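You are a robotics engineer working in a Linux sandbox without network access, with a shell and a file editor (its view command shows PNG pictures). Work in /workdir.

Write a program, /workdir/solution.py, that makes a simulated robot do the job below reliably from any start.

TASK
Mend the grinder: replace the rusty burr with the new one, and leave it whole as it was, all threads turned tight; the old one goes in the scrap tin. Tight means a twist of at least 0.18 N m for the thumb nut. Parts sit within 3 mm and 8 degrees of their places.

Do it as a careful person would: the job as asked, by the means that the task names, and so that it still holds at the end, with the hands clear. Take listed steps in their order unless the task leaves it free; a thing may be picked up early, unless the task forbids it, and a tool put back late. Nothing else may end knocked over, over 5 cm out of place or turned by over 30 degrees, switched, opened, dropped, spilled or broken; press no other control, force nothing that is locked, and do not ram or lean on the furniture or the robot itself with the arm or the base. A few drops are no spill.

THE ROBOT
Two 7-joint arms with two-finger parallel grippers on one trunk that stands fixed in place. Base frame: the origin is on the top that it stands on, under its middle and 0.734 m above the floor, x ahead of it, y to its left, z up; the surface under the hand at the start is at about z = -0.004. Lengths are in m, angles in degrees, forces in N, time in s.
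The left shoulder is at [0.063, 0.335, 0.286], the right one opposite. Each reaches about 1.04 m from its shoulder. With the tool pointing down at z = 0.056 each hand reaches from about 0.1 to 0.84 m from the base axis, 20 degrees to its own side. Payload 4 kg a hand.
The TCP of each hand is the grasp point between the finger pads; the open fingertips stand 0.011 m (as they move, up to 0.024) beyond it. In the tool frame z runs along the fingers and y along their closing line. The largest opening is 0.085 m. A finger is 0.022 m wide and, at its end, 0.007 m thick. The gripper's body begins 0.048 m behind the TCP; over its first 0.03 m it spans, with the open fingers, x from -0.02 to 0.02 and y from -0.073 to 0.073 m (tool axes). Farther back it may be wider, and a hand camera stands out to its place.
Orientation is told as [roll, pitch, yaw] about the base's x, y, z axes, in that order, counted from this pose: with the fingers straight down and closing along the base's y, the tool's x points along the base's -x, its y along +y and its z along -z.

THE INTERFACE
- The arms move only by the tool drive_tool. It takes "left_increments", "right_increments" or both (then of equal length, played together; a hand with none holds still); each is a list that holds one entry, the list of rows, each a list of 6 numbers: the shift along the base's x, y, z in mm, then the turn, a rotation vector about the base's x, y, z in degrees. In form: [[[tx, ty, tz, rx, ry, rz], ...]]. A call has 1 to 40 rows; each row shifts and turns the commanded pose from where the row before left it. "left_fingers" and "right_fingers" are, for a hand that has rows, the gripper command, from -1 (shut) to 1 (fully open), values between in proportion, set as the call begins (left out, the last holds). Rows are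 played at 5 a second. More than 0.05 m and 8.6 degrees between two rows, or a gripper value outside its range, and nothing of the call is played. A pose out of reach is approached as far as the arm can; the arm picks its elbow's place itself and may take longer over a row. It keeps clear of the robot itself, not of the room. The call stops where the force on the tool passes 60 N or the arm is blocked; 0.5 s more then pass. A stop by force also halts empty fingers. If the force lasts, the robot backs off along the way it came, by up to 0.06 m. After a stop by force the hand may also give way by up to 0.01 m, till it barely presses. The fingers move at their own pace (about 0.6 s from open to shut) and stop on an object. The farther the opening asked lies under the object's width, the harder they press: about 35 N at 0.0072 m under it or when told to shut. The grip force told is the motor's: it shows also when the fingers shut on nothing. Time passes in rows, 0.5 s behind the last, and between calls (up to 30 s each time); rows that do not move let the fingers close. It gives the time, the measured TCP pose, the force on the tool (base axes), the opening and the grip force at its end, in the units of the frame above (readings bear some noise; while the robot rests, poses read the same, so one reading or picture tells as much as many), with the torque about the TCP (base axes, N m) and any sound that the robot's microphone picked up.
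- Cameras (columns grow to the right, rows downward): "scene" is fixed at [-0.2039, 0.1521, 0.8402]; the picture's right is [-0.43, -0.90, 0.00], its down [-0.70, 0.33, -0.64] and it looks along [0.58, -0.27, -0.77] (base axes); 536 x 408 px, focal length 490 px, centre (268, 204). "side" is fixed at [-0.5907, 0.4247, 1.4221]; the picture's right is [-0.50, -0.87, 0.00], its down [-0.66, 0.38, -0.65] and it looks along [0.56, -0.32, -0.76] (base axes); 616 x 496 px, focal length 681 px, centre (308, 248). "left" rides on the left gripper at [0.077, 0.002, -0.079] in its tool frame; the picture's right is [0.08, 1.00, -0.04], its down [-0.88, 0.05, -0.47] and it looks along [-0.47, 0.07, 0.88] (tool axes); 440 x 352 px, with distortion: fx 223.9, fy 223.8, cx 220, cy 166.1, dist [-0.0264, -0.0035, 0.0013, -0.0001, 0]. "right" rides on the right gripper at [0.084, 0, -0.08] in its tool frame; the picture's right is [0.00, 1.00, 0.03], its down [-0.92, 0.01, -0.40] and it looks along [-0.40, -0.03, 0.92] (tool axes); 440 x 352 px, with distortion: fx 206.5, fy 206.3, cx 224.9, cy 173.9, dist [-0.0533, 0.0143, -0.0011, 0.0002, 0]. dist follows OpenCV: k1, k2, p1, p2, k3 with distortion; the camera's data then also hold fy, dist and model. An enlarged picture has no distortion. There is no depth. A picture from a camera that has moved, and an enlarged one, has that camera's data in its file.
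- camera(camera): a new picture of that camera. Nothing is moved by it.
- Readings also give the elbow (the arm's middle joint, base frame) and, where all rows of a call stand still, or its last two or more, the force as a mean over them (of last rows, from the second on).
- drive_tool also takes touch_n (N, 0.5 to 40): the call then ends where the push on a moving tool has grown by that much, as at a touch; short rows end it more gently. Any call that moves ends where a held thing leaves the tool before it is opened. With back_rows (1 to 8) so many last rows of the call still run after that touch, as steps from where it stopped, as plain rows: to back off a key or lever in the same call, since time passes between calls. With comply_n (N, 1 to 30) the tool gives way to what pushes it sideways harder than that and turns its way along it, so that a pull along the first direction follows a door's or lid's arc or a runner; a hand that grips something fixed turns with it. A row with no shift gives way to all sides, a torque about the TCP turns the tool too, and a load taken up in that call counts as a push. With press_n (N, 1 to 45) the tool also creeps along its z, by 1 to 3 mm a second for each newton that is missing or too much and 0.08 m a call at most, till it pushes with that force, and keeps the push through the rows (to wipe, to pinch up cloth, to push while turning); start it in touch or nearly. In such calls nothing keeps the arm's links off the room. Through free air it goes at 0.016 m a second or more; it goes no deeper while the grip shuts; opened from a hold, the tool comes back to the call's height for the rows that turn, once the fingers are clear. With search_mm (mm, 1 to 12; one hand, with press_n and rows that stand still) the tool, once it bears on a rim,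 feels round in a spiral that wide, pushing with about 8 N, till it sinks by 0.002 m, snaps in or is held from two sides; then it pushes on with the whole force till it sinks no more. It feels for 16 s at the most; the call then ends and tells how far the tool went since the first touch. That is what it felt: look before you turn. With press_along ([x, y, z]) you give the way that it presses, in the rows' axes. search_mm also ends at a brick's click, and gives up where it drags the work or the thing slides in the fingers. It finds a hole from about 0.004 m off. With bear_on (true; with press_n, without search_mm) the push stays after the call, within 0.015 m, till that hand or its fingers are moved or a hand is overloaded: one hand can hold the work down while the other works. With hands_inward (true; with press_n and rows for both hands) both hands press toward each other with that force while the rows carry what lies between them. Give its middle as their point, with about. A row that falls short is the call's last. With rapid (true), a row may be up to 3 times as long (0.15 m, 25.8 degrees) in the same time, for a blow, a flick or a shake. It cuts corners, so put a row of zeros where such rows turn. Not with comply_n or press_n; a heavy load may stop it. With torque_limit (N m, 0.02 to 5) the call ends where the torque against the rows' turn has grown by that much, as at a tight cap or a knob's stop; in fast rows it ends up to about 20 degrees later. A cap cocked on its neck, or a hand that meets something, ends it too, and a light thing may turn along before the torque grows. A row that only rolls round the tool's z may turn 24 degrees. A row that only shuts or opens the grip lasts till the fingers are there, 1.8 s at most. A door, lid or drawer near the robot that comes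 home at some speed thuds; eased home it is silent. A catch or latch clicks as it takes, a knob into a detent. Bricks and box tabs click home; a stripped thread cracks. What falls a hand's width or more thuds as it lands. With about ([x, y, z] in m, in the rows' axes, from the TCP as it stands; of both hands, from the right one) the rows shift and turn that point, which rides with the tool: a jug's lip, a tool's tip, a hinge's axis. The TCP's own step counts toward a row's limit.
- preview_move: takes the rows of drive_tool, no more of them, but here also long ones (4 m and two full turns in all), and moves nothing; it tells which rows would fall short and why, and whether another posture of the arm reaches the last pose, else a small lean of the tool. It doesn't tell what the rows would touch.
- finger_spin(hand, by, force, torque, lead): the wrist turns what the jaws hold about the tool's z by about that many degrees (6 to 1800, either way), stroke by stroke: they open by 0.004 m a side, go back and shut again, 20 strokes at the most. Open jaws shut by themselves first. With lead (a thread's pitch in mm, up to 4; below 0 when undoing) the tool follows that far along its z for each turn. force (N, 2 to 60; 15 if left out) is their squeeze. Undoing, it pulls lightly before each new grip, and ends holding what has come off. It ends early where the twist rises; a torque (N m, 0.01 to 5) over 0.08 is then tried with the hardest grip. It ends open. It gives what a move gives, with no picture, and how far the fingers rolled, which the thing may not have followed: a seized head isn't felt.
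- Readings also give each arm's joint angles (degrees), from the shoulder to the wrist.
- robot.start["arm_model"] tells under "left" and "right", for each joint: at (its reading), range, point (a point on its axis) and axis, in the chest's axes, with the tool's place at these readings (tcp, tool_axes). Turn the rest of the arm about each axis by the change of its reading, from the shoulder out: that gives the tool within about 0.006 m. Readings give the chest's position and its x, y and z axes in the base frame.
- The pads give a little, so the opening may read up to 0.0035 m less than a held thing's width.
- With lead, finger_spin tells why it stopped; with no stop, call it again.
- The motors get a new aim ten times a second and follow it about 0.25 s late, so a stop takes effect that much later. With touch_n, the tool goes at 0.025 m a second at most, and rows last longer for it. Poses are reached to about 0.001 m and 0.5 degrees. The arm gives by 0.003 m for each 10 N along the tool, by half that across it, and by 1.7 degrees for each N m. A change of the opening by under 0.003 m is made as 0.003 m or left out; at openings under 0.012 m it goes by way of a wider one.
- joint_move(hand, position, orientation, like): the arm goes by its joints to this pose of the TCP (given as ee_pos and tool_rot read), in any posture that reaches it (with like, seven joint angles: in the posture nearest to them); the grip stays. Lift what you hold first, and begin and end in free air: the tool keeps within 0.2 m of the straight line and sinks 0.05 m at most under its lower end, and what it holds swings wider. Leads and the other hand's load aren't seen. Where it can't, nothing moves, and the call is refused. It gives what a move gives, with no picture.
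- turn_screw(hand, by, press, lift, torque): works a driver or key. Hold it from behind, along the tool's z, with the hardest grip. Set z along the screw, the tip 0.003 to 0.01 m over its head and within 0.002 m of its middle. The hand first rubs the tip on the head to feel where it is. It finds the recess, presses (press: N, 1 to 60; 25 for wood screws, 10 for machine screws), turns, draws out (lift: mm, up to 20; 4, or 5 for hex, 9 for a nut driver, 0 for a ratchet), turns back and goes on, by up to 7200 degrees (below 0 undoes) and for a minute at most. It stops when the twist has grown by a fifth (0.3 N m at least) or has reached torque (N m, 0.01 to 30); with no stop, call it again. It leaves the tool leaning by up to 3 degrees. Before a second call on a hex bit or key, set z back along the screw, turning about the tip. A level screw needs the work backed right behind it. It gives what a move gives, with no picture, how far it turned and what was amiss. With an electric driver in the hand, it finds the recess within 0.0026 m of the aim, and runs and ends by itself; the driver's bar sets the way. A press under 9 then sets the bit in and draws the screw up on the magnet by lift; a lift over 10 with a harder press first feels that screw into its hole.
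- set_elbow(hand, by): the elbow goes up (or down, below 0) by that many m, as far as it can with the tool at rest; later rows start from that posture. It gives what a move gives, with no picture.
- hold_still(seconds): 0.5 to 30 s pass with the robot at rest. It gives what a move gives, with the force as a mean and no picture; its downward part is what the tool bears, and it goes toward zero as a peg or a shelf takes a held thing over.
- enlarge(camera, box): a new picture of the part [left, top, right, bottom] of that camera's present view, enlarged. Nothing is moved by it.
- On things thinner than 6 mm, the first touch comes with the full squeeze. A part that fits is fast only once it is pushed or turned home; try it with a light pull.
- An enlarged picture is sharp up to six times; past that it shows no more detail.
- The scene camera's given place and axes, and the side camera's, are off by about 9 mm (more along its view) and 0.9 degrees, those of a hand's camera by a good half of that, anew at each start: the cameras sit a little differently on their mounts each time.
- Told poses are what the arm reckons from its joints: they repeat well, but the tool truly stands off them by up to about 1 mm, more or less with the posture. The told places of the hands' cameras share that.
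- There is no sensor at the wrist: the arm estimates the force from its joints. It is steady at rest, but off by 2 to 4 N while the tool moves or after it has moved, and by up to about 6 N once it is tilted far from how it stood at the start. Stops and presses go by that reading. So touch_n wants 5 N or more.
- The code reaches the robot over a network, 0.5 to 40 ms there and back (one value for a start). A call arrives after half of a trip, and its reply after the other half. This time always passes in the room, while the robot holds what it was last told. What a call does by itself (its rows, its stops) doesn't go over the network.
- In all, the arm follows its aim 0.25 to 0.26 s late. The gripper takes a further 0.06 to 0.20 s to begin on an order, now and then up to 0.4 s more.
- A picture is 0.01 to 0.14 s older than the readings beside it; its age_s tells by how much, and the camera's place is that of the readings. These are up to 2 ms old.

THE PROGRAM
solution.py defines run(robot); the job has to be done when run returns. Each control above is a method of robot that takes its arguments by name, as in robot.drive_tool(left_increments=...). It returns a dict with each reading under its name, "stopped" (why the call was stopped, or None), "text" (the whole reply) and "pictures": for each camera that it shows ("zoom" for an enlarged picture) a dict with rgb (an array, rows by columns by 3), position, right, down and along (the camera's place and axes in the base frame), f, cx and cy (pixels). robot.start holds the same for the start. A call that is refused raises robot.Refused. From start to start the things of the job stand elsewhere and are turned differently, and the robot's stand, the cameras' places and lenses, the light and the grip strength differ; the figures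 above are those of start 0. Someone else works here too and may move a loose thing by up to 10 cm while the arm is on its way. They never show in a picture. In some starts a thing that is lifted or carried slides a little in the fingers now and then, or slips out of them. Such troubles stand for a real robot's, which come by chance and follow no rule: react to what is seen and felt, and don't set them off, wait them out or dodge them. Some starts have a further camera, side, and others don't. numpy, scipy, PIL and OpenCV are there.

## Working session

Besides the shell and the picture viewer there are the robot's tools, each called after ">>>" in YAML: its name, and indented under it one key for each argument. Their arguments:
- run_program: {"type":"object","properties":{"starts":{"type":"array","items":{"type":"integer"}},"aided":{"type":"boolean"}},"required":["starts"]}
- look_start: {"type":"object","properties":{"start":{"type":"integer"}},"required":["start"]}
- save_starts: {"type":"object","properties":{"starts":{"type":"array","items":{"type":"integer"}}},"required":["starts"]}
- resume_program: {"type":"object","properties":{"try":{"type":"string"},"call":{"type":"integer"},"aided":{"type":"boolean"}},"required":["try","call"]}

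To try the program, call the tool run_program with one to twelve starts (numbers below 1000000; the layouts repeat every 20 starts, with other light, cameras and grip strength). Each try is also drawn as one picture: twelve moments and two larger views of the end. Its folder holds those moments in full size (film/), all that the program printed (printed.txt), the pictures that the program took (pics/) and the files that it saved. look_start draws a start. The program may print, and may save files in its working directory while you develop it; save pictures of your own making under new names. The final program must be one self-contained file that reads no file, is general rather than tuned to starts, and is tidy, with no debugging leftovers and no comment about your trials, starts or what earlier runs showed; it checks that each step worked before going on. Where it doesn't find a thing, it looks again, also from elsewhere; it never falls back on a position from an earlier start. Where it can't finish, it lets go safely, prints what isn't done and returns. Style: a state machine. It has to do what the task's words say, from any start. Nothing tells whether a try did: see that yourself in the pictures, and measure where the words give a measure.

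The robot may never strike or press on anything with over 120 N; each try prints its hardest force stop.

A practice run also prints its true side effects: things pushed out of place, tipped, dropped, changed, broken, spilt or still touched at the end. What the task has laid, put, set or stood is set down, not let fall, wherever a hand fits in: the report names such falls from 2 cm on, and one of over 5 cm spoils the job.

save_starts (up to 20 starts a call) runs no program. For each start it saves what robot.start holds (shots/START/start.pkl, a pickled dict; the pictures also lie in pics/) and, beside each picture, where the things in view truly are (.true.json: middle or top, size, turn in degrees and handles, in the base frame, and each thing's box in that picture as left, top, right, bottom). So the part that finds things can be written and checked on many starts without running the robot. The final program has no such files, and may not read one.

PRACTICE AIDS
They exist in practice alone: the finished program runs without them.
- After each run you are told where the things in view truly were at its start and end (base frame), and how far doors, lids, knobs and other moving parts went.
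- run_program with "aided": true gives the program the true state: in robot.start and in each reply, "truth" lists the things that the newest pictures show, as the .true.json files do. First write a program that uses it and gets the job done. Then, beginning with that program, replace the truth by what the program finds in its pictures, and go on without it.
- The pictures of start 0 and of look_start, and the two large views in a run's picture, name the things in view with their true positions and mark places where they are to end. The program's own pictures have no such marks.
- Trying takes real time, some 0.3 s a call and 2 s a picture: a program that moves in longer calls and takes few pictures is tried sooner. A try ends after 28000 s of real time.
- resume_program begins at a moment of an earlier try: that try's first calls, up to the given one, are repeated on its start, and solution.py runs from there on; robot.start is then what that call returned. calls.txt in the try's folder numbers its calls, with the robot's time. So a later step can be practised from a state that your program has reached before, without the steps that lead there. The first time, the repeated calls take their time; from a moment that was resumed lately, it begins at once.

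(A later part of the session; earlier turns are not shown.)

```bash
cd /workdir; cat src/50_job.py
```

```text
# ---------------------------------------------------------------- the bench

# Places to look over the table from, for the left hand: x, y, z, yaw and pitch.
LOOKOUTS = (((0.47, 0.22, 0.43, 180, 28), (0.42, 0.20, 0.42, 180, 0), (0.18, 0.06, 0.43, 145, 0)),
            ((0.36, 0.42, 0.42, 195, 15), (0.62, 0.06, 0.40, 165, 35), (0.30, 0.00, 0.42, 110, 10)))
HOVER = 0.055
TIN_FLOOR = 0.004
TIPPING_PITCH = -35  # held so, and each time by another of its spokes, the hopper can be tipped out
COLLAR = 0.0075  # the height of the ring round the shaft on the grinder's case


class Bench:
    """What is where, and how the hands get there and see it.  One arm works while the other is idle."""

    def __init__(self, robot):
        self.robot = robot
        self.arm, self.idle = Arm(robot, "left"), Arm(robot, "right")
        self.parts = self.nut, self.crank, self.hopper, self.old, self.new = grinder_parts()
        self.new.place, self.new.palettes, self.new.stray = "table", [palette(np.array(STEEL))], np.inf
        self.views, self.backdrop = [], 0.0
        self.base, self.case = Body(BASE, pose()), Body(CASE, pose())
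        self.known, self.tin, self.table = [Limb(STAND, pose())], None, -0.005
        self.grasp = self.stroke = None
        self.tippings = 6  # how often the hopper may still be tipped out
        self.tried, self.misses = [], []  # the spots looked at and the grips tried since the last one that held

    # what is where

    @property
    def held(self):
        return next((part for part in self.parts if part.place == "hand"), None)

    @property
    def missing(self):
        return next((part for part in self.parts if part.place == "lost"), None)

    @property
    def held_frame(self):
        return self.arm.tool @ inverse(self.grasp.tool)

    def holding(self):
        """Whether the fingers are on the held part: not shut on nothing, nor on the shaft."""
        over_shaft = norm((carry(self.arm.tool, Z * PAD) - self.base.at)[:2]) < 0.018
        return self.held is not None and self.arm.opening > (self.grasp.width - 0.0035 if over_shaft else 0.002)

    def load(self):
        """Points of the held part, in the tool frame."""
        return self.held.moved(inverse(self.grasp.tool)).corners()[::3] if self.held else ()

    def grinder(self):
        return [self.base, self.case, *(part for part in self.parts if part.place == "grinder")]

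    def seat(self, part):
        return upright(self.base.at + Z * part.seat * part.scale, part.seat_yaw)

    def over_seat(self, part):
        return (self.held_frame if part is self.held else part.frame)[2, 3] - self.seat(part)[2, 3]

    def clearing(self, part):
        """How far a part rises from its seat till it is off the shaft."""
        return (SHAFT_TOP - part.seat) * part.scale

    def hover(self, part):
        return max(HOVER, self.clearing(part) - 0.02) if part.place == "grinder" else HOVER

    def floor(self, at):
        """The place that lies under a point, and its height."""
        if self.case.holds(np.r_[at[:2], self.case.top - 0.01]):
            return "case", self.case.top + COLLAR * (norm((at - self.base.at)[:2]) < 0.032)
        if self.tin.distance(np.r_[at[:2], self.tin.at[2]]) < 1e-6:
            return "tin", self.table + TIN_FLOOR
        return "table", self.table

    def obstacles(self, *without):
        without = [*without, *(part for part in self.parts if part.place in ("hand", "lost"))]
        return [body for body in self.known if body not in without] + self.idle.bodies()

    def hiding(self, body):
        """What may stand between a hand's camera and a body."""
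        others = [other for other in self.grinder() if other is not body and other in self.known]
        return others + [self.held.moved(self.held_frame)] if self.held not in (None, body) else others

    def stand_grinder(self, hopper):
        """Place the whole grinder by its hopper."""
        for body in (self.base, self.case, *self.parts):
            body.scale = hopper.scale
        self.base.frame = upright(hopper.at - Z * self.hopper.seat * hopper.scale, self.crank.seat_yaw)
        self.case.frame = self.base.frame
        for part in self.grinder()[2:]:
            part.frame = self.seat(part)

    # getting about

    def park(self):
        """Take the working arm up and out to its own side, and unwind it."""
        arm = self.arm
        arm.follow(straight(arm.aim, shifted(arm.aim, Z * (arm.home - arm.aim)[2, 3]), 0.015))
        try:
            arm.stow()
        except self.robot.Refused:
            arm.follow(arm.route(arm.aim, arm.home, self.obstacles(), self.load()))
            arm.stow()

    def travel(self, goal):
        if self.arm.tangled:
            self.park()
        self.arm.travel(goal, self.obstacles(), self.load())

    def reach(self, goal):
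        """Travel to a pose if there is a way; tell whether there is."""
        with contextlib.suppress(NoWay):
            self.travel(goal)
            return True
        return False

    def use(self, arm):
        """Put the working arm away if it is the other one's turn."""
        if arm is not self.arm:
            self.travel(self.arm.home)
            self.arm, self.idle = self.idle, self.arm

    def use_better(self, merit, enough):
        """Change arms if the working one's merit is not enough and the other's is greater."""
        if merit(self.arm) < enough:
            self.use(max((self.arm, self.idle), key=merit))

    def stand_off(self, goal, back):
        """Go near a pose: so far short of it that the camera sees past the load what lies under it."""
        level = upright((0, 0, 0), heading(goal))
        tools = [shifted(goal, carry(level, [back * part, aside, 0]))
                 for part in (1, 0.5, 0) for aside in (-0.03, 0.03)]
        merits = self.arm.merit(tools, 0, self.arm.opening, self.obstacles(*self.grinder()))
        self.travel(tools[np.minimum(merits, 0.3).argmax()])

    def best_view(self, arm, body, yaws=span(150, 15), pitch=0.0, height=0.09):
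        """The best tool pose to see a body from, and its merit.  Where room is short, it is a little aside."""
        top, asides = np.r_[body.middle[:2], body.top + height], grid([0, -0.04], [0, -0.06, 0.06], [0])
        tools = [tool_pose(top, arm.easy_yaw(top) + yaw, pitch) @ pose(aside) for aside in asides for yaw in yaws]
        merits = arm.merit(tools, 0, 0.085, self.obstacles())
        merits[len(yaws):] = np.minimum(merits, 0.22 + 0.01 * merits)[len(yaws):]
        return tools[merits.argmax()], merits.max()

    def visit(self, body):
        """Bring a camera close over a body; tell whether one gets there."""
        for pitch, height, least in ((20, 0.04, 0.6), (0, 0.05, 0.6), (20, 0.10, 0.6),
                                     (0, 0.05, 0.1), (20, 0.10, 0.1), (0, 0.15, 0.1)):
            for arm in (self.arm, self.idle):
                tool, merit = self.best_view(arm, body, pitch=pitch, height=height)
                if merit > least:
                    self.use(arm)
                    arm.jaws(0.085)
                    if self.reach(tool):
                        return True
        return False

    def access(self, arm, part, place, tools, opening, gap=GAP):
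        """The merit of each tool pose for taking a part from a place or for putting it there."""
        rise = max(self.clearing(part) + 0.015, HOVER) if place == "grinder" else HOVER
        near = {"grinder": self.grinder(), "case": [self.case]}.get(place, [])
        return arm.merit(tools, rise, opening, self.obstacles(part, *near), gap)

    def takes(self, arm, part, grasps, gap=GAP):
        """The merit of each grasp for taking a part.  Those that are like one that has just failed have little."""
        tools, openings = part.frame @ [grasp.tool for grasp in grasps], np.array([grasp.opening for grasp in grasps])
        merits = np.zeros(len(grasps))
        for opening in set(openings):
            merits[openings == opening] = self.access(arm, part, part.place, tools[openings == opening], opening, gap)
        for miss in self.misses:
            unlike = norm(np.cross(tools[:, :3, 1], miss[:3, 1])) + norm((tools - miss)[:, :3, 3]) / 0.03
            merits *= np.clip(unlike, 0.05, 1)
        return merits

    def best_grasp(self, arm, part, goal):
        """The grasp that best serves for taking the part and for putting it down, and its merit."""
        if part is self.hopper and self.missing and not part.fallen:
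            grasps = [part.grasp(30 + 120 * self.tippings + yaw, TIPPING_PITCH) for yaw in span(30, 10)]
            merits = self.takes(arm, part, grasps) * (1 - abs(span(0.3, 0.1)))
            if merits.max() > 0.15:
                return grasps[merits.argmax()], merits.max()
        if part.fallen:
            worths, grasps = zip((0, part.grasp(0)), *part.turn_overs(self.floor(part.middle)[1]))
        else:
            grasps = [part.grasp(yaw) for yaw in part.yaws]
        tools, opening = np.array([grasp.tool for grasp in grasps]), grasps[0].opening
        take = self.takes(arm, part, grasps)
        if part.fallen:
            merits = np.sqrt(np.clip(take / 0.6, 0, 1)) * worths
        elif goal == "table":
            merits = take
        else:
            put = self.access(arm, part, goal, (self.tin.frame if goal == "tin" else self.seat(part)) @ tools, opening)
            merits = np.minimum(take, np.maximum(put if part.period else put.max(), 0.01)) + 0.01 * take
        if merits.max() < 0.005 and part.place != "grinder":
            return self.best_pinch(arm, part)
        return grasps[merits.argmax()], merits.max()

    def best_pinch(self, arm, part):
        """The best rough grasp of a part that lies too near something, and its small merit.  The fingers
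        feel their way down, so that a close fit is worth a try."""
        worths, grasps = zip((0, part.grasp(0)), *part.pinches(self.floor(part.middle)[1]))
        merits = 0.008 * np.clip(self.takes(arm, part, grasps, -0.012), 0, 0.6) * worths
        return grasps[merits.argmax()], merits.max()

    def best_put(self, at, place):
        """The best pose for the held part to be set down in at a point, and its merit."""
        arm, grasp = self.arm, self.grasp
        frames = np.array([upright(at, yaw) @ grasp.rest for yaw in range(0, 360, 15)])
        merits = np.min([self.access(arm, self.held, place, frames @ tool, grasp.opening)
                         for tool in (grasp.tool, grasp.tool @ grasp.retreat)], 0)
        if place == "table":
            gaps = arm.room(frames @ grasp.tool, grasp.opening, self.obstacles(), self.load())
            merits = np.minimum(merits, (gaps - 0.01) / 0.04)
        if tilt_of(grasp.rest) > 30:
            next_grasps = [[tool_pose(at + Z * 0.04, bearing(way * frame[:3, 2]), pitch) for frame in frames]
                           for way, pitch in ((-1, -30), (1, 50))]
            regrasp = np.max([self.access(arm, self.held, place, tools, grasp.opening) for tools in next_grasps], 0)
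            merits = np.minimum(merits, np.maximum(regrasp, 0.1 * merits))
        return frames[merits.argmax()], merits.max()

    def clear_spots(self, shared, beyond=0.0):
        """Points on clear table, the best first: among the other things or, ahead of the robot, that far
        beyond them, and if shared, in reach of both arms."""
        bodies, arms = self.obstacles(), (self.arm, self.idle)[:1 + shared]
        feet = np.vstack([body.corners()[body.corners()[:, 2] < 0.02] for body in bodies if body in self.known])
        table = cv2.convexHull(feet[:, :2].astype(np.float32))
        spots = self.base.at + grid(span(0.45, 0.02), span(0.45, 0.02), [0])
        inside = np.array([cv2.pointPolygonTest(table, spot[:2].tolist(), True) for spot in spots])
        inside += beyond * (spots[:, 0] > 0.2)
        gap = np.min([body.distance(spots + Z * up) for body in bodies for up in (0.01, 0.16)], 0)
        stretch = np.max([abs(norm((spots - arm.shoulder)[:, :2]) - 0.48) for arm in arms], 0)
        cost = (norm(spots - self.base.at) + 4 * np.maximum(stretch, 0.1) - 6 * np.minimum(gap, 0.11)
                - 2 * np.minimum(inside, 0.08) + 9 * (inside < 0.03))
        return spots[np.argsort(cost)[:180:3]]

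    def reach_free_spot(self, shared):
        """Carry the held part over clear table; give the pose that it can be set down in there."""
        found = []
        for beyond, least in ((0, 0.25), (0.12, 0)):
            for spot in self.clear_spots(shared, beyond):
                found.append(self.best_put(spot, "table"))
                if found[-1][1] > 0.7 and self.reach(shifted(found[-1][0] @ self.grasp.tool, Z * 0.045)):
                    return found[-1][0]
            for frame, merit in sorted(found, key=lambda entry: -entry[1])[:15]:
                if merit > least and self.reach(shifted(frame @ self.grasp.tool, Z * 0.045)):
                    return frame
        raise Trouble(f"there is no room to put the {self.held.name} down")

    def best_sweep(self):
        """The clear spot over which the held part can be tipped farthest, and the tool's poses for that."""
        part, grasp, bodies, load, found = self.held, self.grasp, self.obstacles(), self.load(), []
        pitch = np.degrees(np.arcsin(grasp.tool[2, 0]))
        leans = [part.resting(turn(grasp.tool[:3, 1], tilt)) for tilt in np.linspace(0, 78 - pitch, 18)]
        for spot, yaw in itertools.product(self.clear_spots(shared=True)[::2], range(0, 360, 15)):
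            tools = upright(spot + Z * 0.027, yaw) @ leans @ grasp.tool
            merits = np.minimum.accumulate(self.arm.merit(tools, 0, grasp.width, bodies, load=load))
            found.append((np.sum(merits[merits > 0.15] + 2), spot, tools[:max(1, np.sum(merits > 0.15))]))
        return max(found, key=lambda entry: entry[0])[1:]

    def best_stroke(self):
        """The least and the greatest yaw between which the hand can turn the nut freely."""
        for half, least, length in ((100, 0.25, 120), (140, 0.25, 60), (140, 0, 30), (140, -0.25, 30)):
            yaws = self.arm.easy_yaw(self.base.at) + span(half, 10)
            grasps = [self.nut.grasp(yaw) for yaw in yaws]
            tools = [upright(self.seat(self.nut)[:3, 3]) @ grasp.tool for grasp in grasps]
            merits = self.access(self.arm, self.nut, "grinder", tools, grasps[0].opening)
            runs = [[yaw for yaw, _ in run]
                    for clear, run in itertools.groupby(zip(yaws, merits), lambda entry: entry[1] > least) if clear]
            longest = max(runs, key=len, default=[0])
            if longest[-1] - longest[0] > length - 1:
                return longest[0], longest[-1]
        raise Trouble("there is no room to turn the nut")

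    # seeing

    def tour(self, lookouts):
        """Take each hand in turn to the lookouts; pause at each."""
        for arm in (self.arm, self.idle):
            self.use(arm)
            for *at, yaw, pitch in lookouts:
                if self.reach(tool_pose(arm.mirror * at, arm.mirror[1] * yaw, pitch)):
                    yield arm

    def prowl(self, body):
        """Look round where a body last was, and then over the whole table; pause after each look."""
        for yaws, height in (((0, -30, 30, -60, 60), 0.24), ((-90, -60, -120), 0.30), ((90, 60, 120), 0.30)):
            tool, merit = self.best_view(self.arm, body, yaws, 5, self.table + height - body.top)
            if merit > 0 and self.reach(tool):
                yield self.arm.look_round()
        if not self.held:
            for arm in self.tour(LOOKOUTS[0] + LOOKOUTS[1]):
                yield arm.look_round()

    def candidates(self, views, body, foot, scales=(1,)):
        """Where in the views the body may stand with its foot at that height, the likeliest first."""
        found, distinct = [], []
        for view in views:
            edges = np.clip(np.hypot(*view.slopes) / (8 * view.grain) - 1, 0, 3) * view.free_of(self.obstacles())
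            for spot in hot_spots(view, edges / 2, foot + 0.65 * (body.top - body.bottom), 0.7 * body.radius, 6):
                for scale in scales:
                    trial = Body(body.shape, upright([*spot[:2], foot]), body.scale * scale)
                    found.append((view.slide(trial, 0.6 * body.radius), trial))
        for score, trial in sorted(found, key=lambda entry: -entry[0]):
            if score > 0.2 and all(norm(trial.at - other.at) > 0.03 for other in distinct):
                distinct.append(trial)
        return distinct[:4]

    def likeness(self, view, part):
        """For each pixel, how likely it is from its colour to belong to a part."""
        own = np.mean(part.palettes, 0)
        return (own / (own + self.backdrop + palette(view.colours) + 1e-4))[tints(view.colours)]

    def recognise(self, part, at, closely):
        """How a part best lies near a point: gives it, the share of its edges that are seen, and its contrast.
        Of two lies that match alike, the one that accounts for more edges wins."""
        half = 0.007 + 0.4 * part.radius if closely else 0.8 * part.radius
        at, others, found = np.r_[at[:2], self.floor(at)[1]], self.hiding(part), []
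        view = self.arm.look(Body([Bar((0, 0, 0), (0, 0, part.radius / MM))], pose(at)), part.radius + half)
        likeness, free = self.likeness(view, part), view.free_of(self.obstacles(self.tin, self.case, self.base))
        for lie in part.lies + part.leans * closely:
            body = view.best_of(part.lying(at, lie), half, others)
            share = view.fit(body, np.diag([0.002, 0.002, MM]), np.diag([1.5, 1.5, 4]), others)
            odds = 0.08 * (lie in part.lies) + 0.25 * np.log(len(body.edges(view.eye)[0]) + 1)
            found.append((share + contrast(likeness, view.covered([body]), free) + odds, body, share))
        _, body, share = max(found, key=lambda entry: entry[0])
        if closely:
            body, share = view.tip_about(body, others)
        return body, share, contrast(likeness, view.covered([body]), free) * (not self.case.holds(body.middle))

    def find_on_shaft(self, part):
        seen = part.moved(shifted(self.seat(part), Z * self.clearing(part)))
        if norm((part.at - seen.at)[:2]) > 0.09 or not self.untried(seen) or not self.visit(seen):
            return False
        seen.frame, others = shifted(self.seat(part), Z * 0.011), self.hiding(part)
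        view = self.arm.look(seen, 0.025)
        trials = [seen.moved(seen.frame @ upright((0, 0, 0), yaw)) for yaw in span(part.period / 2, 4)]
        seen = view.best_of(trials, 0.013, others, [Z])
        share = view.fit(seen, np.diag([0.3 * MM, 0.3 * MM, 0.002]), np.diag([2, 2, 3]), others)
        if share > LIKELY + 0.1 and norm((seen.at - self.base.at)[:2]) < 0.004:
            part.place, part.frame = "grinder", upright(seen.at, yaw_of(seen.frame))
        return part.place == "grinder"

    def likely_spots(self, views, part):
        """Places on the table, in the tin and on the grinder's case that have a part's colours."""
        spots, up, radius = [], 0.4 * part.radius, min(0.7 * part.radius, 0.025)
        for view in views:
            likeness = self.likeness(view, part) * view.free_of(self.obstacles(self.tin, self.case, self.base))
            spots += hot_spots(view, likeness * view.free_of([self.case, self.base]), self.table + up, radius, 3)
            spots += [spot for spot in hot_spots(view, likeness, self.case.top + up, radius, 3)
                      if self.floor(spot)[0] == "case"][:2]
        return [spot for n, spot in enumerate(spots) if all(norm(spot - other) > 0.02 for other in spots[:n])]

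    def untried(self, body):
        """Whether a body's spot has not been tried since the last grip; from now on it has."""
        self.tried.append(body.middle)
        return all(norm(body.middle - spot) > 0.015 for spot in self.tried[:-1])

    def find_loose(self, part):
        """Look for a part round where it was, whether it stands, lies or leans on something."""
        for views in self.prowl(part):
            found = [self.recognise(part, spot, closely=False)
                     for spot in self.likely_spots(views, part) if norm((spot - part.at)[:2]) < part.stray]
            for guess, _, colour in sorted(found, key=lambda entry: -sum(entry[1:])):
                if colour > DISTINCT and self.untried(guess):
                    visited = self.visit(guess)
                    body, share, colour = self.recognise(part, guess.middle, closely=True)
                    if share > LIKELY and colour > DISTINCT and share + colour > SURE:
                        part.place = self.floor(body.middle)[0]
                        part.settle(body.frame)
                        return True
                    if not visited:
                        self.tried.pop()
        self.tried.clear()
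        part.stray += 0.08
        return False

    def sight(self, body, half=0.006, loose=0.5 * MM, lean=0.0, yaws=(0,)):
        """Measure a body that should be near its pose; give the pose found, or None."""
        view, others = self.arm.look(body, half + 0.008), self.hiding(body)
        trials = [body.moved(turned(body.frame, Z * yaw, body.at)) for yaw in yaws]
        seen = view.best_of(trials, half, others, (X, Y, Z) if loose > MM else (X, Y))
        if body is self.hopper and not body.fallen:
            spokes = [Body(SPOKES, turned(seen.frame, Z * yaw, seen.at), body.scale) for yaw in span(60, 3)]
            seen.frame = upright(seen.at, yaw_of(view.best_of(spokes, MM, others).frame))
        share = view.fit(seen, np.diag([0.002, 0.002, loose]), np.diag([lean, lean, 3 * (len(yaws) > 1)]), others)
        if share <= LIKELY:
            return None
        if body in self.parts:
            body.learn_colours(view, seen.frame)
        return seen.frame

    def sight_part(self, part, half=0.006):
        """Measure a part that should be near its pose; tell whether it is."""
        on_shaft = part.place == "grinder"
        frame = self.sight(part, half, loose=0.002 if on_shaft and part is self.nut else 0.5 * MM,
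                           lean=3 * (part.fallen or on_shaft and part is self.crank),
                           yaws=span(12 * (part.fallen or part.period > 0), 3))
        if frame is not None:
            part.settle(frame)
        return frame is not None

    def sight_grinder(self):
        """Measure where the shaft stands, by the hopper or else by the bare base."""
        marker = self.hopper if self.hopper.place == "grinder" else self.base
        for half in (0.006, 0.03, 0.1):
            frame = self.sight(marker, half)
            if frame is not None:
                break
        else:
            raise Trouble("the grinder is not to be seen")
        by = (frame[:3, 3] - marker.at) * [1, 1, 0]
        for body in self.grinder():
            body.frame = shifted(body.frame, by)
        if norm(by) > 0.008:
            raise Trouble("the grinder has moved")

    def sight_tin(self, views):
        """Measure where the tin stands; tell whether it is seen."""
        tin = find_tin(views, self.table)
        if tin:
            self.tin.frame = tin.frame
        return tin is not None

    def in_tin(self, part):
        """Whether the tin's red floor is seen all round a part."""
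        view = self.arm.look(part, 0.02)
        ring = np.r_[part.middle[:2], part.bottom] + [0.027 * turn(Z, yaw)[:, 0] for yaw in range(0, 360, 10)]
        covered, shown = view.sample(view.covered([part, *view.fingers]), ring)
        clear = shown & (covered == 0)
        return view.sample(redness(view), ring)[0][clear].sum() > 0.6 * clear.sum()

    def sight_in_hand(self):
        """Measure how the held part sits in the fingers: much as before, unless it has clearly slid.
        Tell whether it is seen."""
        part, tool = self.held, self.arm.tool
        (ahead, across, along), pads = tool[:3, :3].T, carry(tool, Z * PAD)
        view, others, found = self.arm.look(part.moved(self.held_frame), 0.014), self.hiding(part), []
        for lean, half, doubt in ((0, 1.5 * MM, 0), (18, 0.008, 0.1)):
            trials = [part.moved(turned(self.held_frame, across * angle, pads)) for angle in span(lean, 3)]
            seen = view.best_of(trials, half, others, (0.4 * ahead, Z))
            turns = [0.15 * ahead, 50 * part.radius * across, 3 * (part.period > 0) * seen.frame[:3, 2]]
            share = view.fit(seen, 0.5 * MM * np.array([ahead, 0.5 * across, along]), turns, others)
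            found.append((share - doubt, seen))
        share, seen = max(found, key=lambda entry: entry[0])
        if share > LIKELY:
            self.grasp.tool = inverse(seen.frame) @ tool
            part.learn_colours(view, seen.frame)
        return share > LIKELY

    def landmarks(self):
        """Copies of the measured bodies that the working hand can see well."""
        marker = self.hopper if self.hopper.place == "grinder" else self.base
        loose = sorted((part for part in self.parts if part.place == "table"), key=lambda part: -part.top)
        return (body.moved(body.frame) for body in (marker, *loose) if self.best_view(self.arm, body)[1] > 0.2)

    def calibrate(self, body, sized=True):
        """Look at a body from several sides, to correct the working hand's camera."""
        arm, views, left = self.arm, [], np.array([90, 75, 105, 60, 120, 45])
        arm.jaws(0.085)
        for yaws, pitch, height in (((0, -15, 15, -45, 45), 0, 0.17), (-left, 0, 0.10),
                                    ((0, -15, 15, -45, 45, -90, 90), 28, 0.12), (left, 0, 0.10), (left, 0, 0.15)):
            for yaw in yaws:
                tool, merit = self.best_view(arm, body, [yaw], pitch, height)
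                if merit > 0.15 and self.reach(tool):
                    views.append(arm.look(body, 0.03))
                    break
        mark = Z * 0.7 * body.moved(pose()).top / body.scale
        arm.calibrated = len(views) > 2 and calibrate(views, body, mark, sized) < MM
        if not arm.calibrated:
            arm.fix[:] = 0
        return arm.calibrated
```

```bash
cd /workdir; cat src/60_states.py
```

```text
# ---------------------------------------------------------------- the state machine

TIGHT = 0.18  # N m


class Job(Bench):
    """Each state is a method that returns the next one.  steps lists the parts and where they have to go."""

    def __init__(self, robot):
        super().__init__(robot)
        self.steps = [(self.nut, "table"), (self.crank, "table"), (self.hopper, "table"), (self.old, "tin"),
                      (self.new, "grinder"), (self.hopper, "grinder"), (self.crank, "grinder"), (self.nut, "grinder")]
        self.setbacks = self.effort = 0

    def run(self):
        state = self.start
        while state:
            try:
                state = state()
            except (Trouble, ValueError, self.robot.Refused) as trouble:
                print("Setback:", trouble)
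                self.setbacks += 1
                state = self.recover
            self.effort += 1
            if state and (self.setbacks > 10 or self.effort > 90):
                state = self.give_up

    @property
    def part(self):
        return self.steps[0][0]

    @property
    def goal(self):
        return self.steps[0][1]

    def start(self):
        for _ in range(2):
            self.arm, self.idle = self.idle, self.arm
            self.arm.jaws(0.085)
            self.park()
        return self.survey

    def survey(self):
        """Look over the table, and find the leaflet and the tin."""
        for arm in self.tour(LOOKOUTS[self.setbacks % 2]):
            self.views += arm.look_round()
            arm.white[:] = white_of([view for view in self.views if view.white is arm.white])
        self.backdrop = np.mean([palette(view.colours) for view in self.views], 0)
        leaflet, self.tin = find_leaflet(self.views, self.table), find_tin(self.views, self.table)
        self.known[1:] = [body for body in (leaflet, self.tin) if body]
        if not self.tin:
            raise Trouble("the scrap tin is not to be seen")
        return self.measure

    def measure(self):
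        """Measure the grinder closely, and with it the table's height and the hand's camera; find the new burr."""
        for hopper in self.candidates(self.views, self.hopper, self.table + self.hopper.seat, (0.95, 1, 1.05)):
            self.stand_grinder(hopper)
            self.use_better(lambda arm: self.best_grasp(arm, self.hopper, "table")[1], 0.9)
            if self.calibrate(hopper, sized=False):
                break
        else:
            raise Trouble("the grinder is not to be seen")
        self.stand_grinder(hopper)
        self.table = self.base.at[2]
        cranks = [self.crank.moved(upright(self.crank.at, yaw)) for yaw in span(180, 2)]
        self.crank.frame = self.arm.look(self.nut, 0.085).best_of(cranks, MM, [self.nut, self.hopper]).frame
        self.known += self.grinder()
        for part in (self.crank, self.hopper):
            if not self.sight_part(part, 0.002):
                raise Trouble(f"the {part.name} is not to be seen")
            part.seat_yaw = yaw_of(part.frame)
        self.stand_grinder(hopper)
        burrs = self.candidates(self.views, self.new, self.table)
        self.new.frame, self.new.place = (burrs[0].frame, "table") if burrs else (self.tin.frame, "lost")
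        if burrs:
            sharpest = max(self.views, key=lambda view: view.match(self.new, np.zeros((1, 3)), MM)[0])
            self.new.learn_colours(sharpest, self.new.frame)
        self.known.append(self.new)
        return self.approach

    def approach(self):
        """Bring the better placed hand over the next part, and see just where that is."""
        part = self.part
        if part.place == "lost":
            return self.search
        self.use_better(lambda arm: self.best_grasp(arm, part, self.goal)[1], 0.3)
        if not self.arm.calibrated and not any(map(self.calibrate, self.landmarks())):
            part.place = part.place if part.place == "grinder" else "lost"
            raise Trouble(f"the {self.arm.side} hand's camera could not be checked")
        self.grasp, merit = self.best_grasp(self.arm, part, self.goal)
        if merit <= 0:
            return self.postpone
        if part is self.nut and part.place == "grinder":
            self.stroke = self.best_stroke()
            self.grasp = part.grasp(self.stroke[0] - yaw_of(part.frame))
        self.arm.jaws(self.grasp.opening)
        self.travel(shifted(part.frame @ self.grasp.tool, Z * self.hover(part)))
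        if part.place != "grinder":
            return self.grip if self.sight_part(part, 0.018) else self.search
        self.sight_grinder()
        self.sight_part(part)
        return self.grip

    def search(self):
        """Look for a part that is not where it was."""
        part = self.part
        part.place = "lost"
        if self.find_on_shaft(part):
            return self.approach
        return self.next_step if self.find_loose(part) else self.postpone

    def postpone(self):
        """A part cannot be seen or reached: move others first, as it may lie in or under one of them."""
        part = self.part
        if part.place == "grinder":
            raise Trouble(f"the {part.name} is out of reach")
        part.place = "lost"
        covers = [cover for cover in (self.crank, self.hopper) if cover.place == "grinder"]
        if self.goal != "grinder" and self.steps[1][0].place == "grinder":
            self.steps[:2] = self.steps[1], self.steps[0]
        elif self.tippings and covers and norm((part.at - self.base.at)[:2]) < 0.08:
            self.steps[:0] = [(other, "table") for other in (*covers, part)] + [(c, "grinder") for c in covers[::-1]]
        elif self.tippings and self.hopper.place == "table":
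            self.steps.insert(0, (self.hopper, "table"))
        else:
            self.setbacks += 1
            raise Trouble(f"the {part.name} cannot be seen or reached")
        return self.approach

    def grip(self):
        arm, part = self.arm, self.part
        if part.place == "grinder" and part is not self.nut:
            raised = self.over_seat(part) * (self.over_seat(part) > 0.005)
            part.frame = upright(self.seat(part)[:3, 3] + Z * raised, yaw_of(part.frame))
        goal = part.frame @ self.grasp.tool
        self.misses.append(goal)
        arm.move(shifted(goal, Z * (arm.tool - goal)[2, 3]))
        if arm.feel(goal, 0.03, 9):
            if (arm.tool - goal)[2, 3] > 0.004:
                raise Trouble(f"the fingers met something on their way to the {part.name}")
            arm.rise(MM)
        self.close()
        self.tried, self.misses = [], []
        self.grasp.tool = inverse(part.frame) @ arm.tool
        if part is self.nut and part.place == "grinder":
            return self.unscrew
        part.place = "hand"
        return self.lift

    def close(self):
        self.arm.jaws(0)
        width = self.grasp.width
        if self.arm.opening < 0.002 or abs(self.arm.opening - width) > 0.003 + 0.45 * width * self.grasp.rough:
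            raise Trouble(f"the fingers missed the {self.part.name}")

    def unscrew(self):
        """Turn the nut off stroke by stroke, till it follows a light pull."""
        arm, (low, high) = self.arm, self.stroke
        turns = max(0, self.over_seat(self.nut) / THREAD_PITCH)
        start = shifted(arm.aim, -Z * THREAD_PITCH * turns)
        while turns < 16:
            arm.roll(high - low, THREAD_PITCH * (high - low) / 360)
            turns += (high - low) / 360
            arm.jaws(self.grasp.opening)
            arm.roll(low - high)
            goal = shifted(start, Z * THREAD_PITCH * min(turns, 6))
            arm.move(goal)
            self.close()
            if turns > 6.3:
                arm.feel(shifted(goal, Z * 0.005), MM)
                if (arm.tool - goal)[2, 3] > 0.0025:
                    self.nut.place = "hand"
                    return self.lift
        raise Trouble("the thumb nut does not come off")

    def lift(self):
        """Raise the part straight up, clear of the shaft if it is on it."""
        part = self.part.moved(self.held_frame)
        on_shaft = norm((part.at - self.base.at)[:2]) < 0.03
        height = self.base.top + 0.015 if on_shaft else self.floor(part.middle)[1] + 0.04
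        self.arm.rise(max(height - part.bottom, 0), touch_n=10)
        if not self.holding():
            raise Trouble(f"the {self.part.name} left the fingers")
        stands = not self.part.fallen and not self.grasp.rough
        sits_well = stands and self.sight_in_hand() and self.setbacks % 3 < 2
        if stands and self.part is self.hopper and self.missing and self.tippings:
            return self.tip_out
        return self.mount if self.goal == "grinder" and sits_well else self.set_down

    def tip_out(self):
        """Tip the hopper over, low above clear table, so that a missing part that lies in it slides out."""
        self.tippings -= 1
        spot, sweep = self.best_sweep()
        self.travel(sweep[0])
        self.missing.frame, self.missing.place = upright(spot), "table"
        self.arm.go(sweep)
        self.arm.go(sweep[::-1])
        return self.set_down

    def set_down(self):
        """Stand the part in the tin, or else on the table."""
        arm, part, place = self.arm, self.part, "table"
        if self.goal == "tin":
            frame, merit = self.best_put(self.tin.at, "tin")
            if merit > 0:
                self.stand_off(shifted(frame @ self.grasp.tool, Z * 0.08), 0.07)
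                looks = itertools.chain([[arm.look(self.tin, 0.06)]], self.prowl(self.tin))
                if not any(map(self.sight_tin, looks)):
                    raise Trouble("the scrap tin is not to be seen")
                frame, merit = self.best_put(self.tin.at + Z * TIN_FLOOR, "tin")
                place = "tin" if merit > 0 else "table"
        if place == "tin":
            self.travel(shifted(frame @ self.grasp.tool, Z * 0.045))
        else:
            frame = self.reach_free_spot(shared=self.goal != "table")
        self.sight_in_hand()
        goal = frame @ self.grasp.tool
        touched = arm.feel(shifted(goal, Z * 0.012), 0.03, 9) or arm.feel(shifted(goal, -Z * 0.015))
        if not touched or not self.holding():
            raise Trouble(f"the {part.name} did not come down on the {place}")
        if (arm.tool - goal)[2, 3] > 0.012 + 0.02 * self.grasp.rough + 0.004 * self.setbacks:
            self.known += [part.moved(frame)] * (place == "table")
            raise Trouble(f"something is in the {part.name}'s way")
        self.let_go(place)
        return self.check

    def let_go(self, place):
        arm, part, frame = self.arm, self.part, self.held_frame
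        if tilt_of(frame) < 30:
            frame = upright(frame[:3, 3], yaw_of(frame))
        part.place, part.frame = place, frame
        if place != "grinder":
            part.frame = shifted(frame, Z * (self.floor(part.middle)[1] - part.bottom))
        if abs(arm.aim[2, 1]) > 0.3:  # the lower finger needs room to open
            arm.rise(0.006)
        arm.jaws(self.grasp.opening)
        clear = arm.aim @ self.grasp.retreat
        arm.go(straight(arm.aim, clear, 0.015) + straight(clear, shifted(clear, Z * self.hover(part)), 0.015))

    def mount(self):
        """Lower the part over the shaft, down to its seat."""
        arm, part = self.arm, self.part
        if part is self.nut:
            self.stroke = self.best_stroke()
            part.seat_yaw = self.stroke[1] - heading(self.grasp.tool)
        elif not part.period:
            part.seat_yaw = yaw_of(self.best_put(self.seat(part)[:3, 3], "grinder")[0])

        def over(height):
            return shifted(self.seat(part), Z * height) @ self.grasp.tool

        if self.access(arm, part, "grinder", [over(0)], self.grasp.opening)[0] <= 0:
            return self.set_down
        clear = self.clearing(part)
        self.stand_off(over(clear + 0.025), 0.04)
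        self.sight_grinder()
        arm.move(over(clear + 0.025))
        arm.move(over(clear + 0.012))
        if not self.sight_in_hand():
            return self.set_down
        arm.move(over(clear + 0.004), 0.005)
        goal = over(-0.005)
        for attempt in range(6):
            arm.feel(goal, 0.003)
            if not self.holding():
                raise Trouble(f"the {part.name} left the fingers")
            if self.over_seat(part) < {self.nut: 0.009, self.crank: 0.005}.get(part, 0.0035):
                break
            if attempt % 2:
                arm.drive(REST, press_n=8, search_mm=3, press_along=[0, 0, -1])
                goal = shifted(goal, (arm.tool - goal)[:3, 3] * [0.8, 0.8, 0])
            else:
                arm.move(shifted(goal, Z * ((arm.tool - goal)[2, 3] + 0.003)))
        else:
            raise Trouble(f"the {part.name} does not go down the shaft")
        if part is self.nut:
            return self.start_thread
        self.let_go("grinder")
        return self.check

    def start_thread(self):
        """Give the nut its first stroke, about its own axis, before letting go of it."""
        arm, nut, (low, high) = self.arm, self.nut, self.stroke
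        nut.frame, pressed = upright(self.held_frame[:3, 3]), shifted(arm.aim, -Z * MM)
        stopped = arm.follow([turned(pressed, -Z * angle, nut.at) for angle in np.arange(0, high - low, 8)])
        nut.place = "grinder"
        if stopped:
            raise Trouble(stopped)
        arm.jaws(self.grasp.opening)
        arm.move(nut.frame @ nut.grasp(low).tool)
        return self.screw_on

    def screw_on(self):
        """Turn the nut down with a light grip, stroke by stroke, till it is seen to go no lower."""
        arm, nut, (low, high) = self.arm, self.nut, self.stroke
        feed, heights = THREAD_PITCH * (high - low) / 360, []
        recent = int(1.2 * THREAD_PITCH / feed) + 1
        while len(heights) * feed < 0.012:
            arm.roll((high - heading(arm.aim) + 30) % 360 - 30)
            if not self.sight_part(nut, 0.002):
                raise Trouble("the thumb nut is not on the shaft")
            heights.append(self.over_seat(nut))
            arm.move(upright(nut.at) @ nut.grasp(high).tool)
            if len(heights) > recent and heights[-1] < 0.002 and heights[-1 - recent] - heights[-1] < recent * feed / 2:
                return self.tighten
            if len(heights) * feed > 0.005 and min(heights) > max(heights[0] - 0.0015, 0.002):
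                break
            arm.jaws(self.grasp.width - 0.004)
            arm.roll(low - high, -feed)
            arm.jaws(self.grasp.opening)
        raise Trouble("the thumb nut does not run down its thread")

    def tighten(self):
        """Twist the nut with the hardest grip.  The twist that it took is what goes when the fingers open."""
        arm, (low, high), twists = self.arm, self.stroke, [0.0]
        for _ in range(int(min(high - low, 120) / 8)):
            self.close()
            arm.roll(-8)
            loaded = arm.twist
            arm.jaws(self.grasp.opening)
            twists.append(loaded - arm.twist)
            if sorted(twists)[-2] > 1.4 * TIGHT:
                break
        if sorted(twists)[-2] < 1.1 * TIGHT:
            return self.screw_on
        arm.rise(HOVER)
        return self.check

    def check(self):
        """See that the part is where it was put."""
        part = self.part
        if not self.sight_part(part, 0.006 if part.place == "grinder" else 0.012):
            return self.search
        if part.place == "tin" and not self.in_tin(part):
            part.place = "table"
        if part.place == "grinder":
            askew = part.period and abs(wrap(yaw_of(part.frame) - part.seat_yaw)) > 5
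            if askew or self.over_seat(part) > 0.006:
                raise Trouble(f"the {part.name} does not sit in its place")
        return self.next_step

    def next_step(self):
        part = self.part
        if part.place == self.goal and (part.place == "tin" or not part.fallen):
            self.steps.pop(0)
            self.setbacks = self.effort = 0
        elif self.setbacks % 3 == 2:
            self.setbacks += 1
        return self.approach if self.steps else self.finish

    def recover(self):
        """After a setback: draw the hand clear, and take the step up again from where things are."""
        self.arm.drive(REST)
        if not self.steps:
            return None
        if self.new not in self.known:
            return self.start
        if self.holding():
            return self.lift
        if self.held:
            self.part.frame = self.held_frame
        if self.held or self.setbacks % 3 == 0 and self.part.palettes:
            self.part.place = "lost"
        self.withdraw()
        return self.approach

    def withdraw(self):
        """Open the fingers, once they no longer pull on the shaft, and raise the hand."""
        arm = self.arm
        if 0.002 < arm.opening < 0.012:
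            arm.feel(shifted(arm.aim, -Z * 0.12), 0.004, 7)
        arm.jaws(max(arm.opening, self.grasp.opening) if self.grasp else 0.085)
        arm.follow(straight(arm.aim, shifted(arm.aim, Z * np.clip(0.27 - arm.tool[2, 3], 0, 0.12)), 0.02))

    def finish(self):
        print("The grinder is mended.")
        self.travel(self.arm.home)

    def give_up(self):
        """Put down what is held, where it meets a support, and tell what is left."""
        print("Not done:", "; ".join(f"{part.name} to the {goal}" for part, goal in self.steps))
        with contextlib.suppress(Trouble, ValueError, self.robot.Refused):
            if self.holding():
                self.lift()
                self.reach_free_spot(shared=False)
        with contextlib.suppress(self.robot.Refused):
            if self.holding():
                self.arm.feel(shifted(self.arm.aim, Z * (self.table - self.arm.aim[2, 3])), 0.005)
            self.withdraw()


def run(robot):
    Job(robot).run()
```

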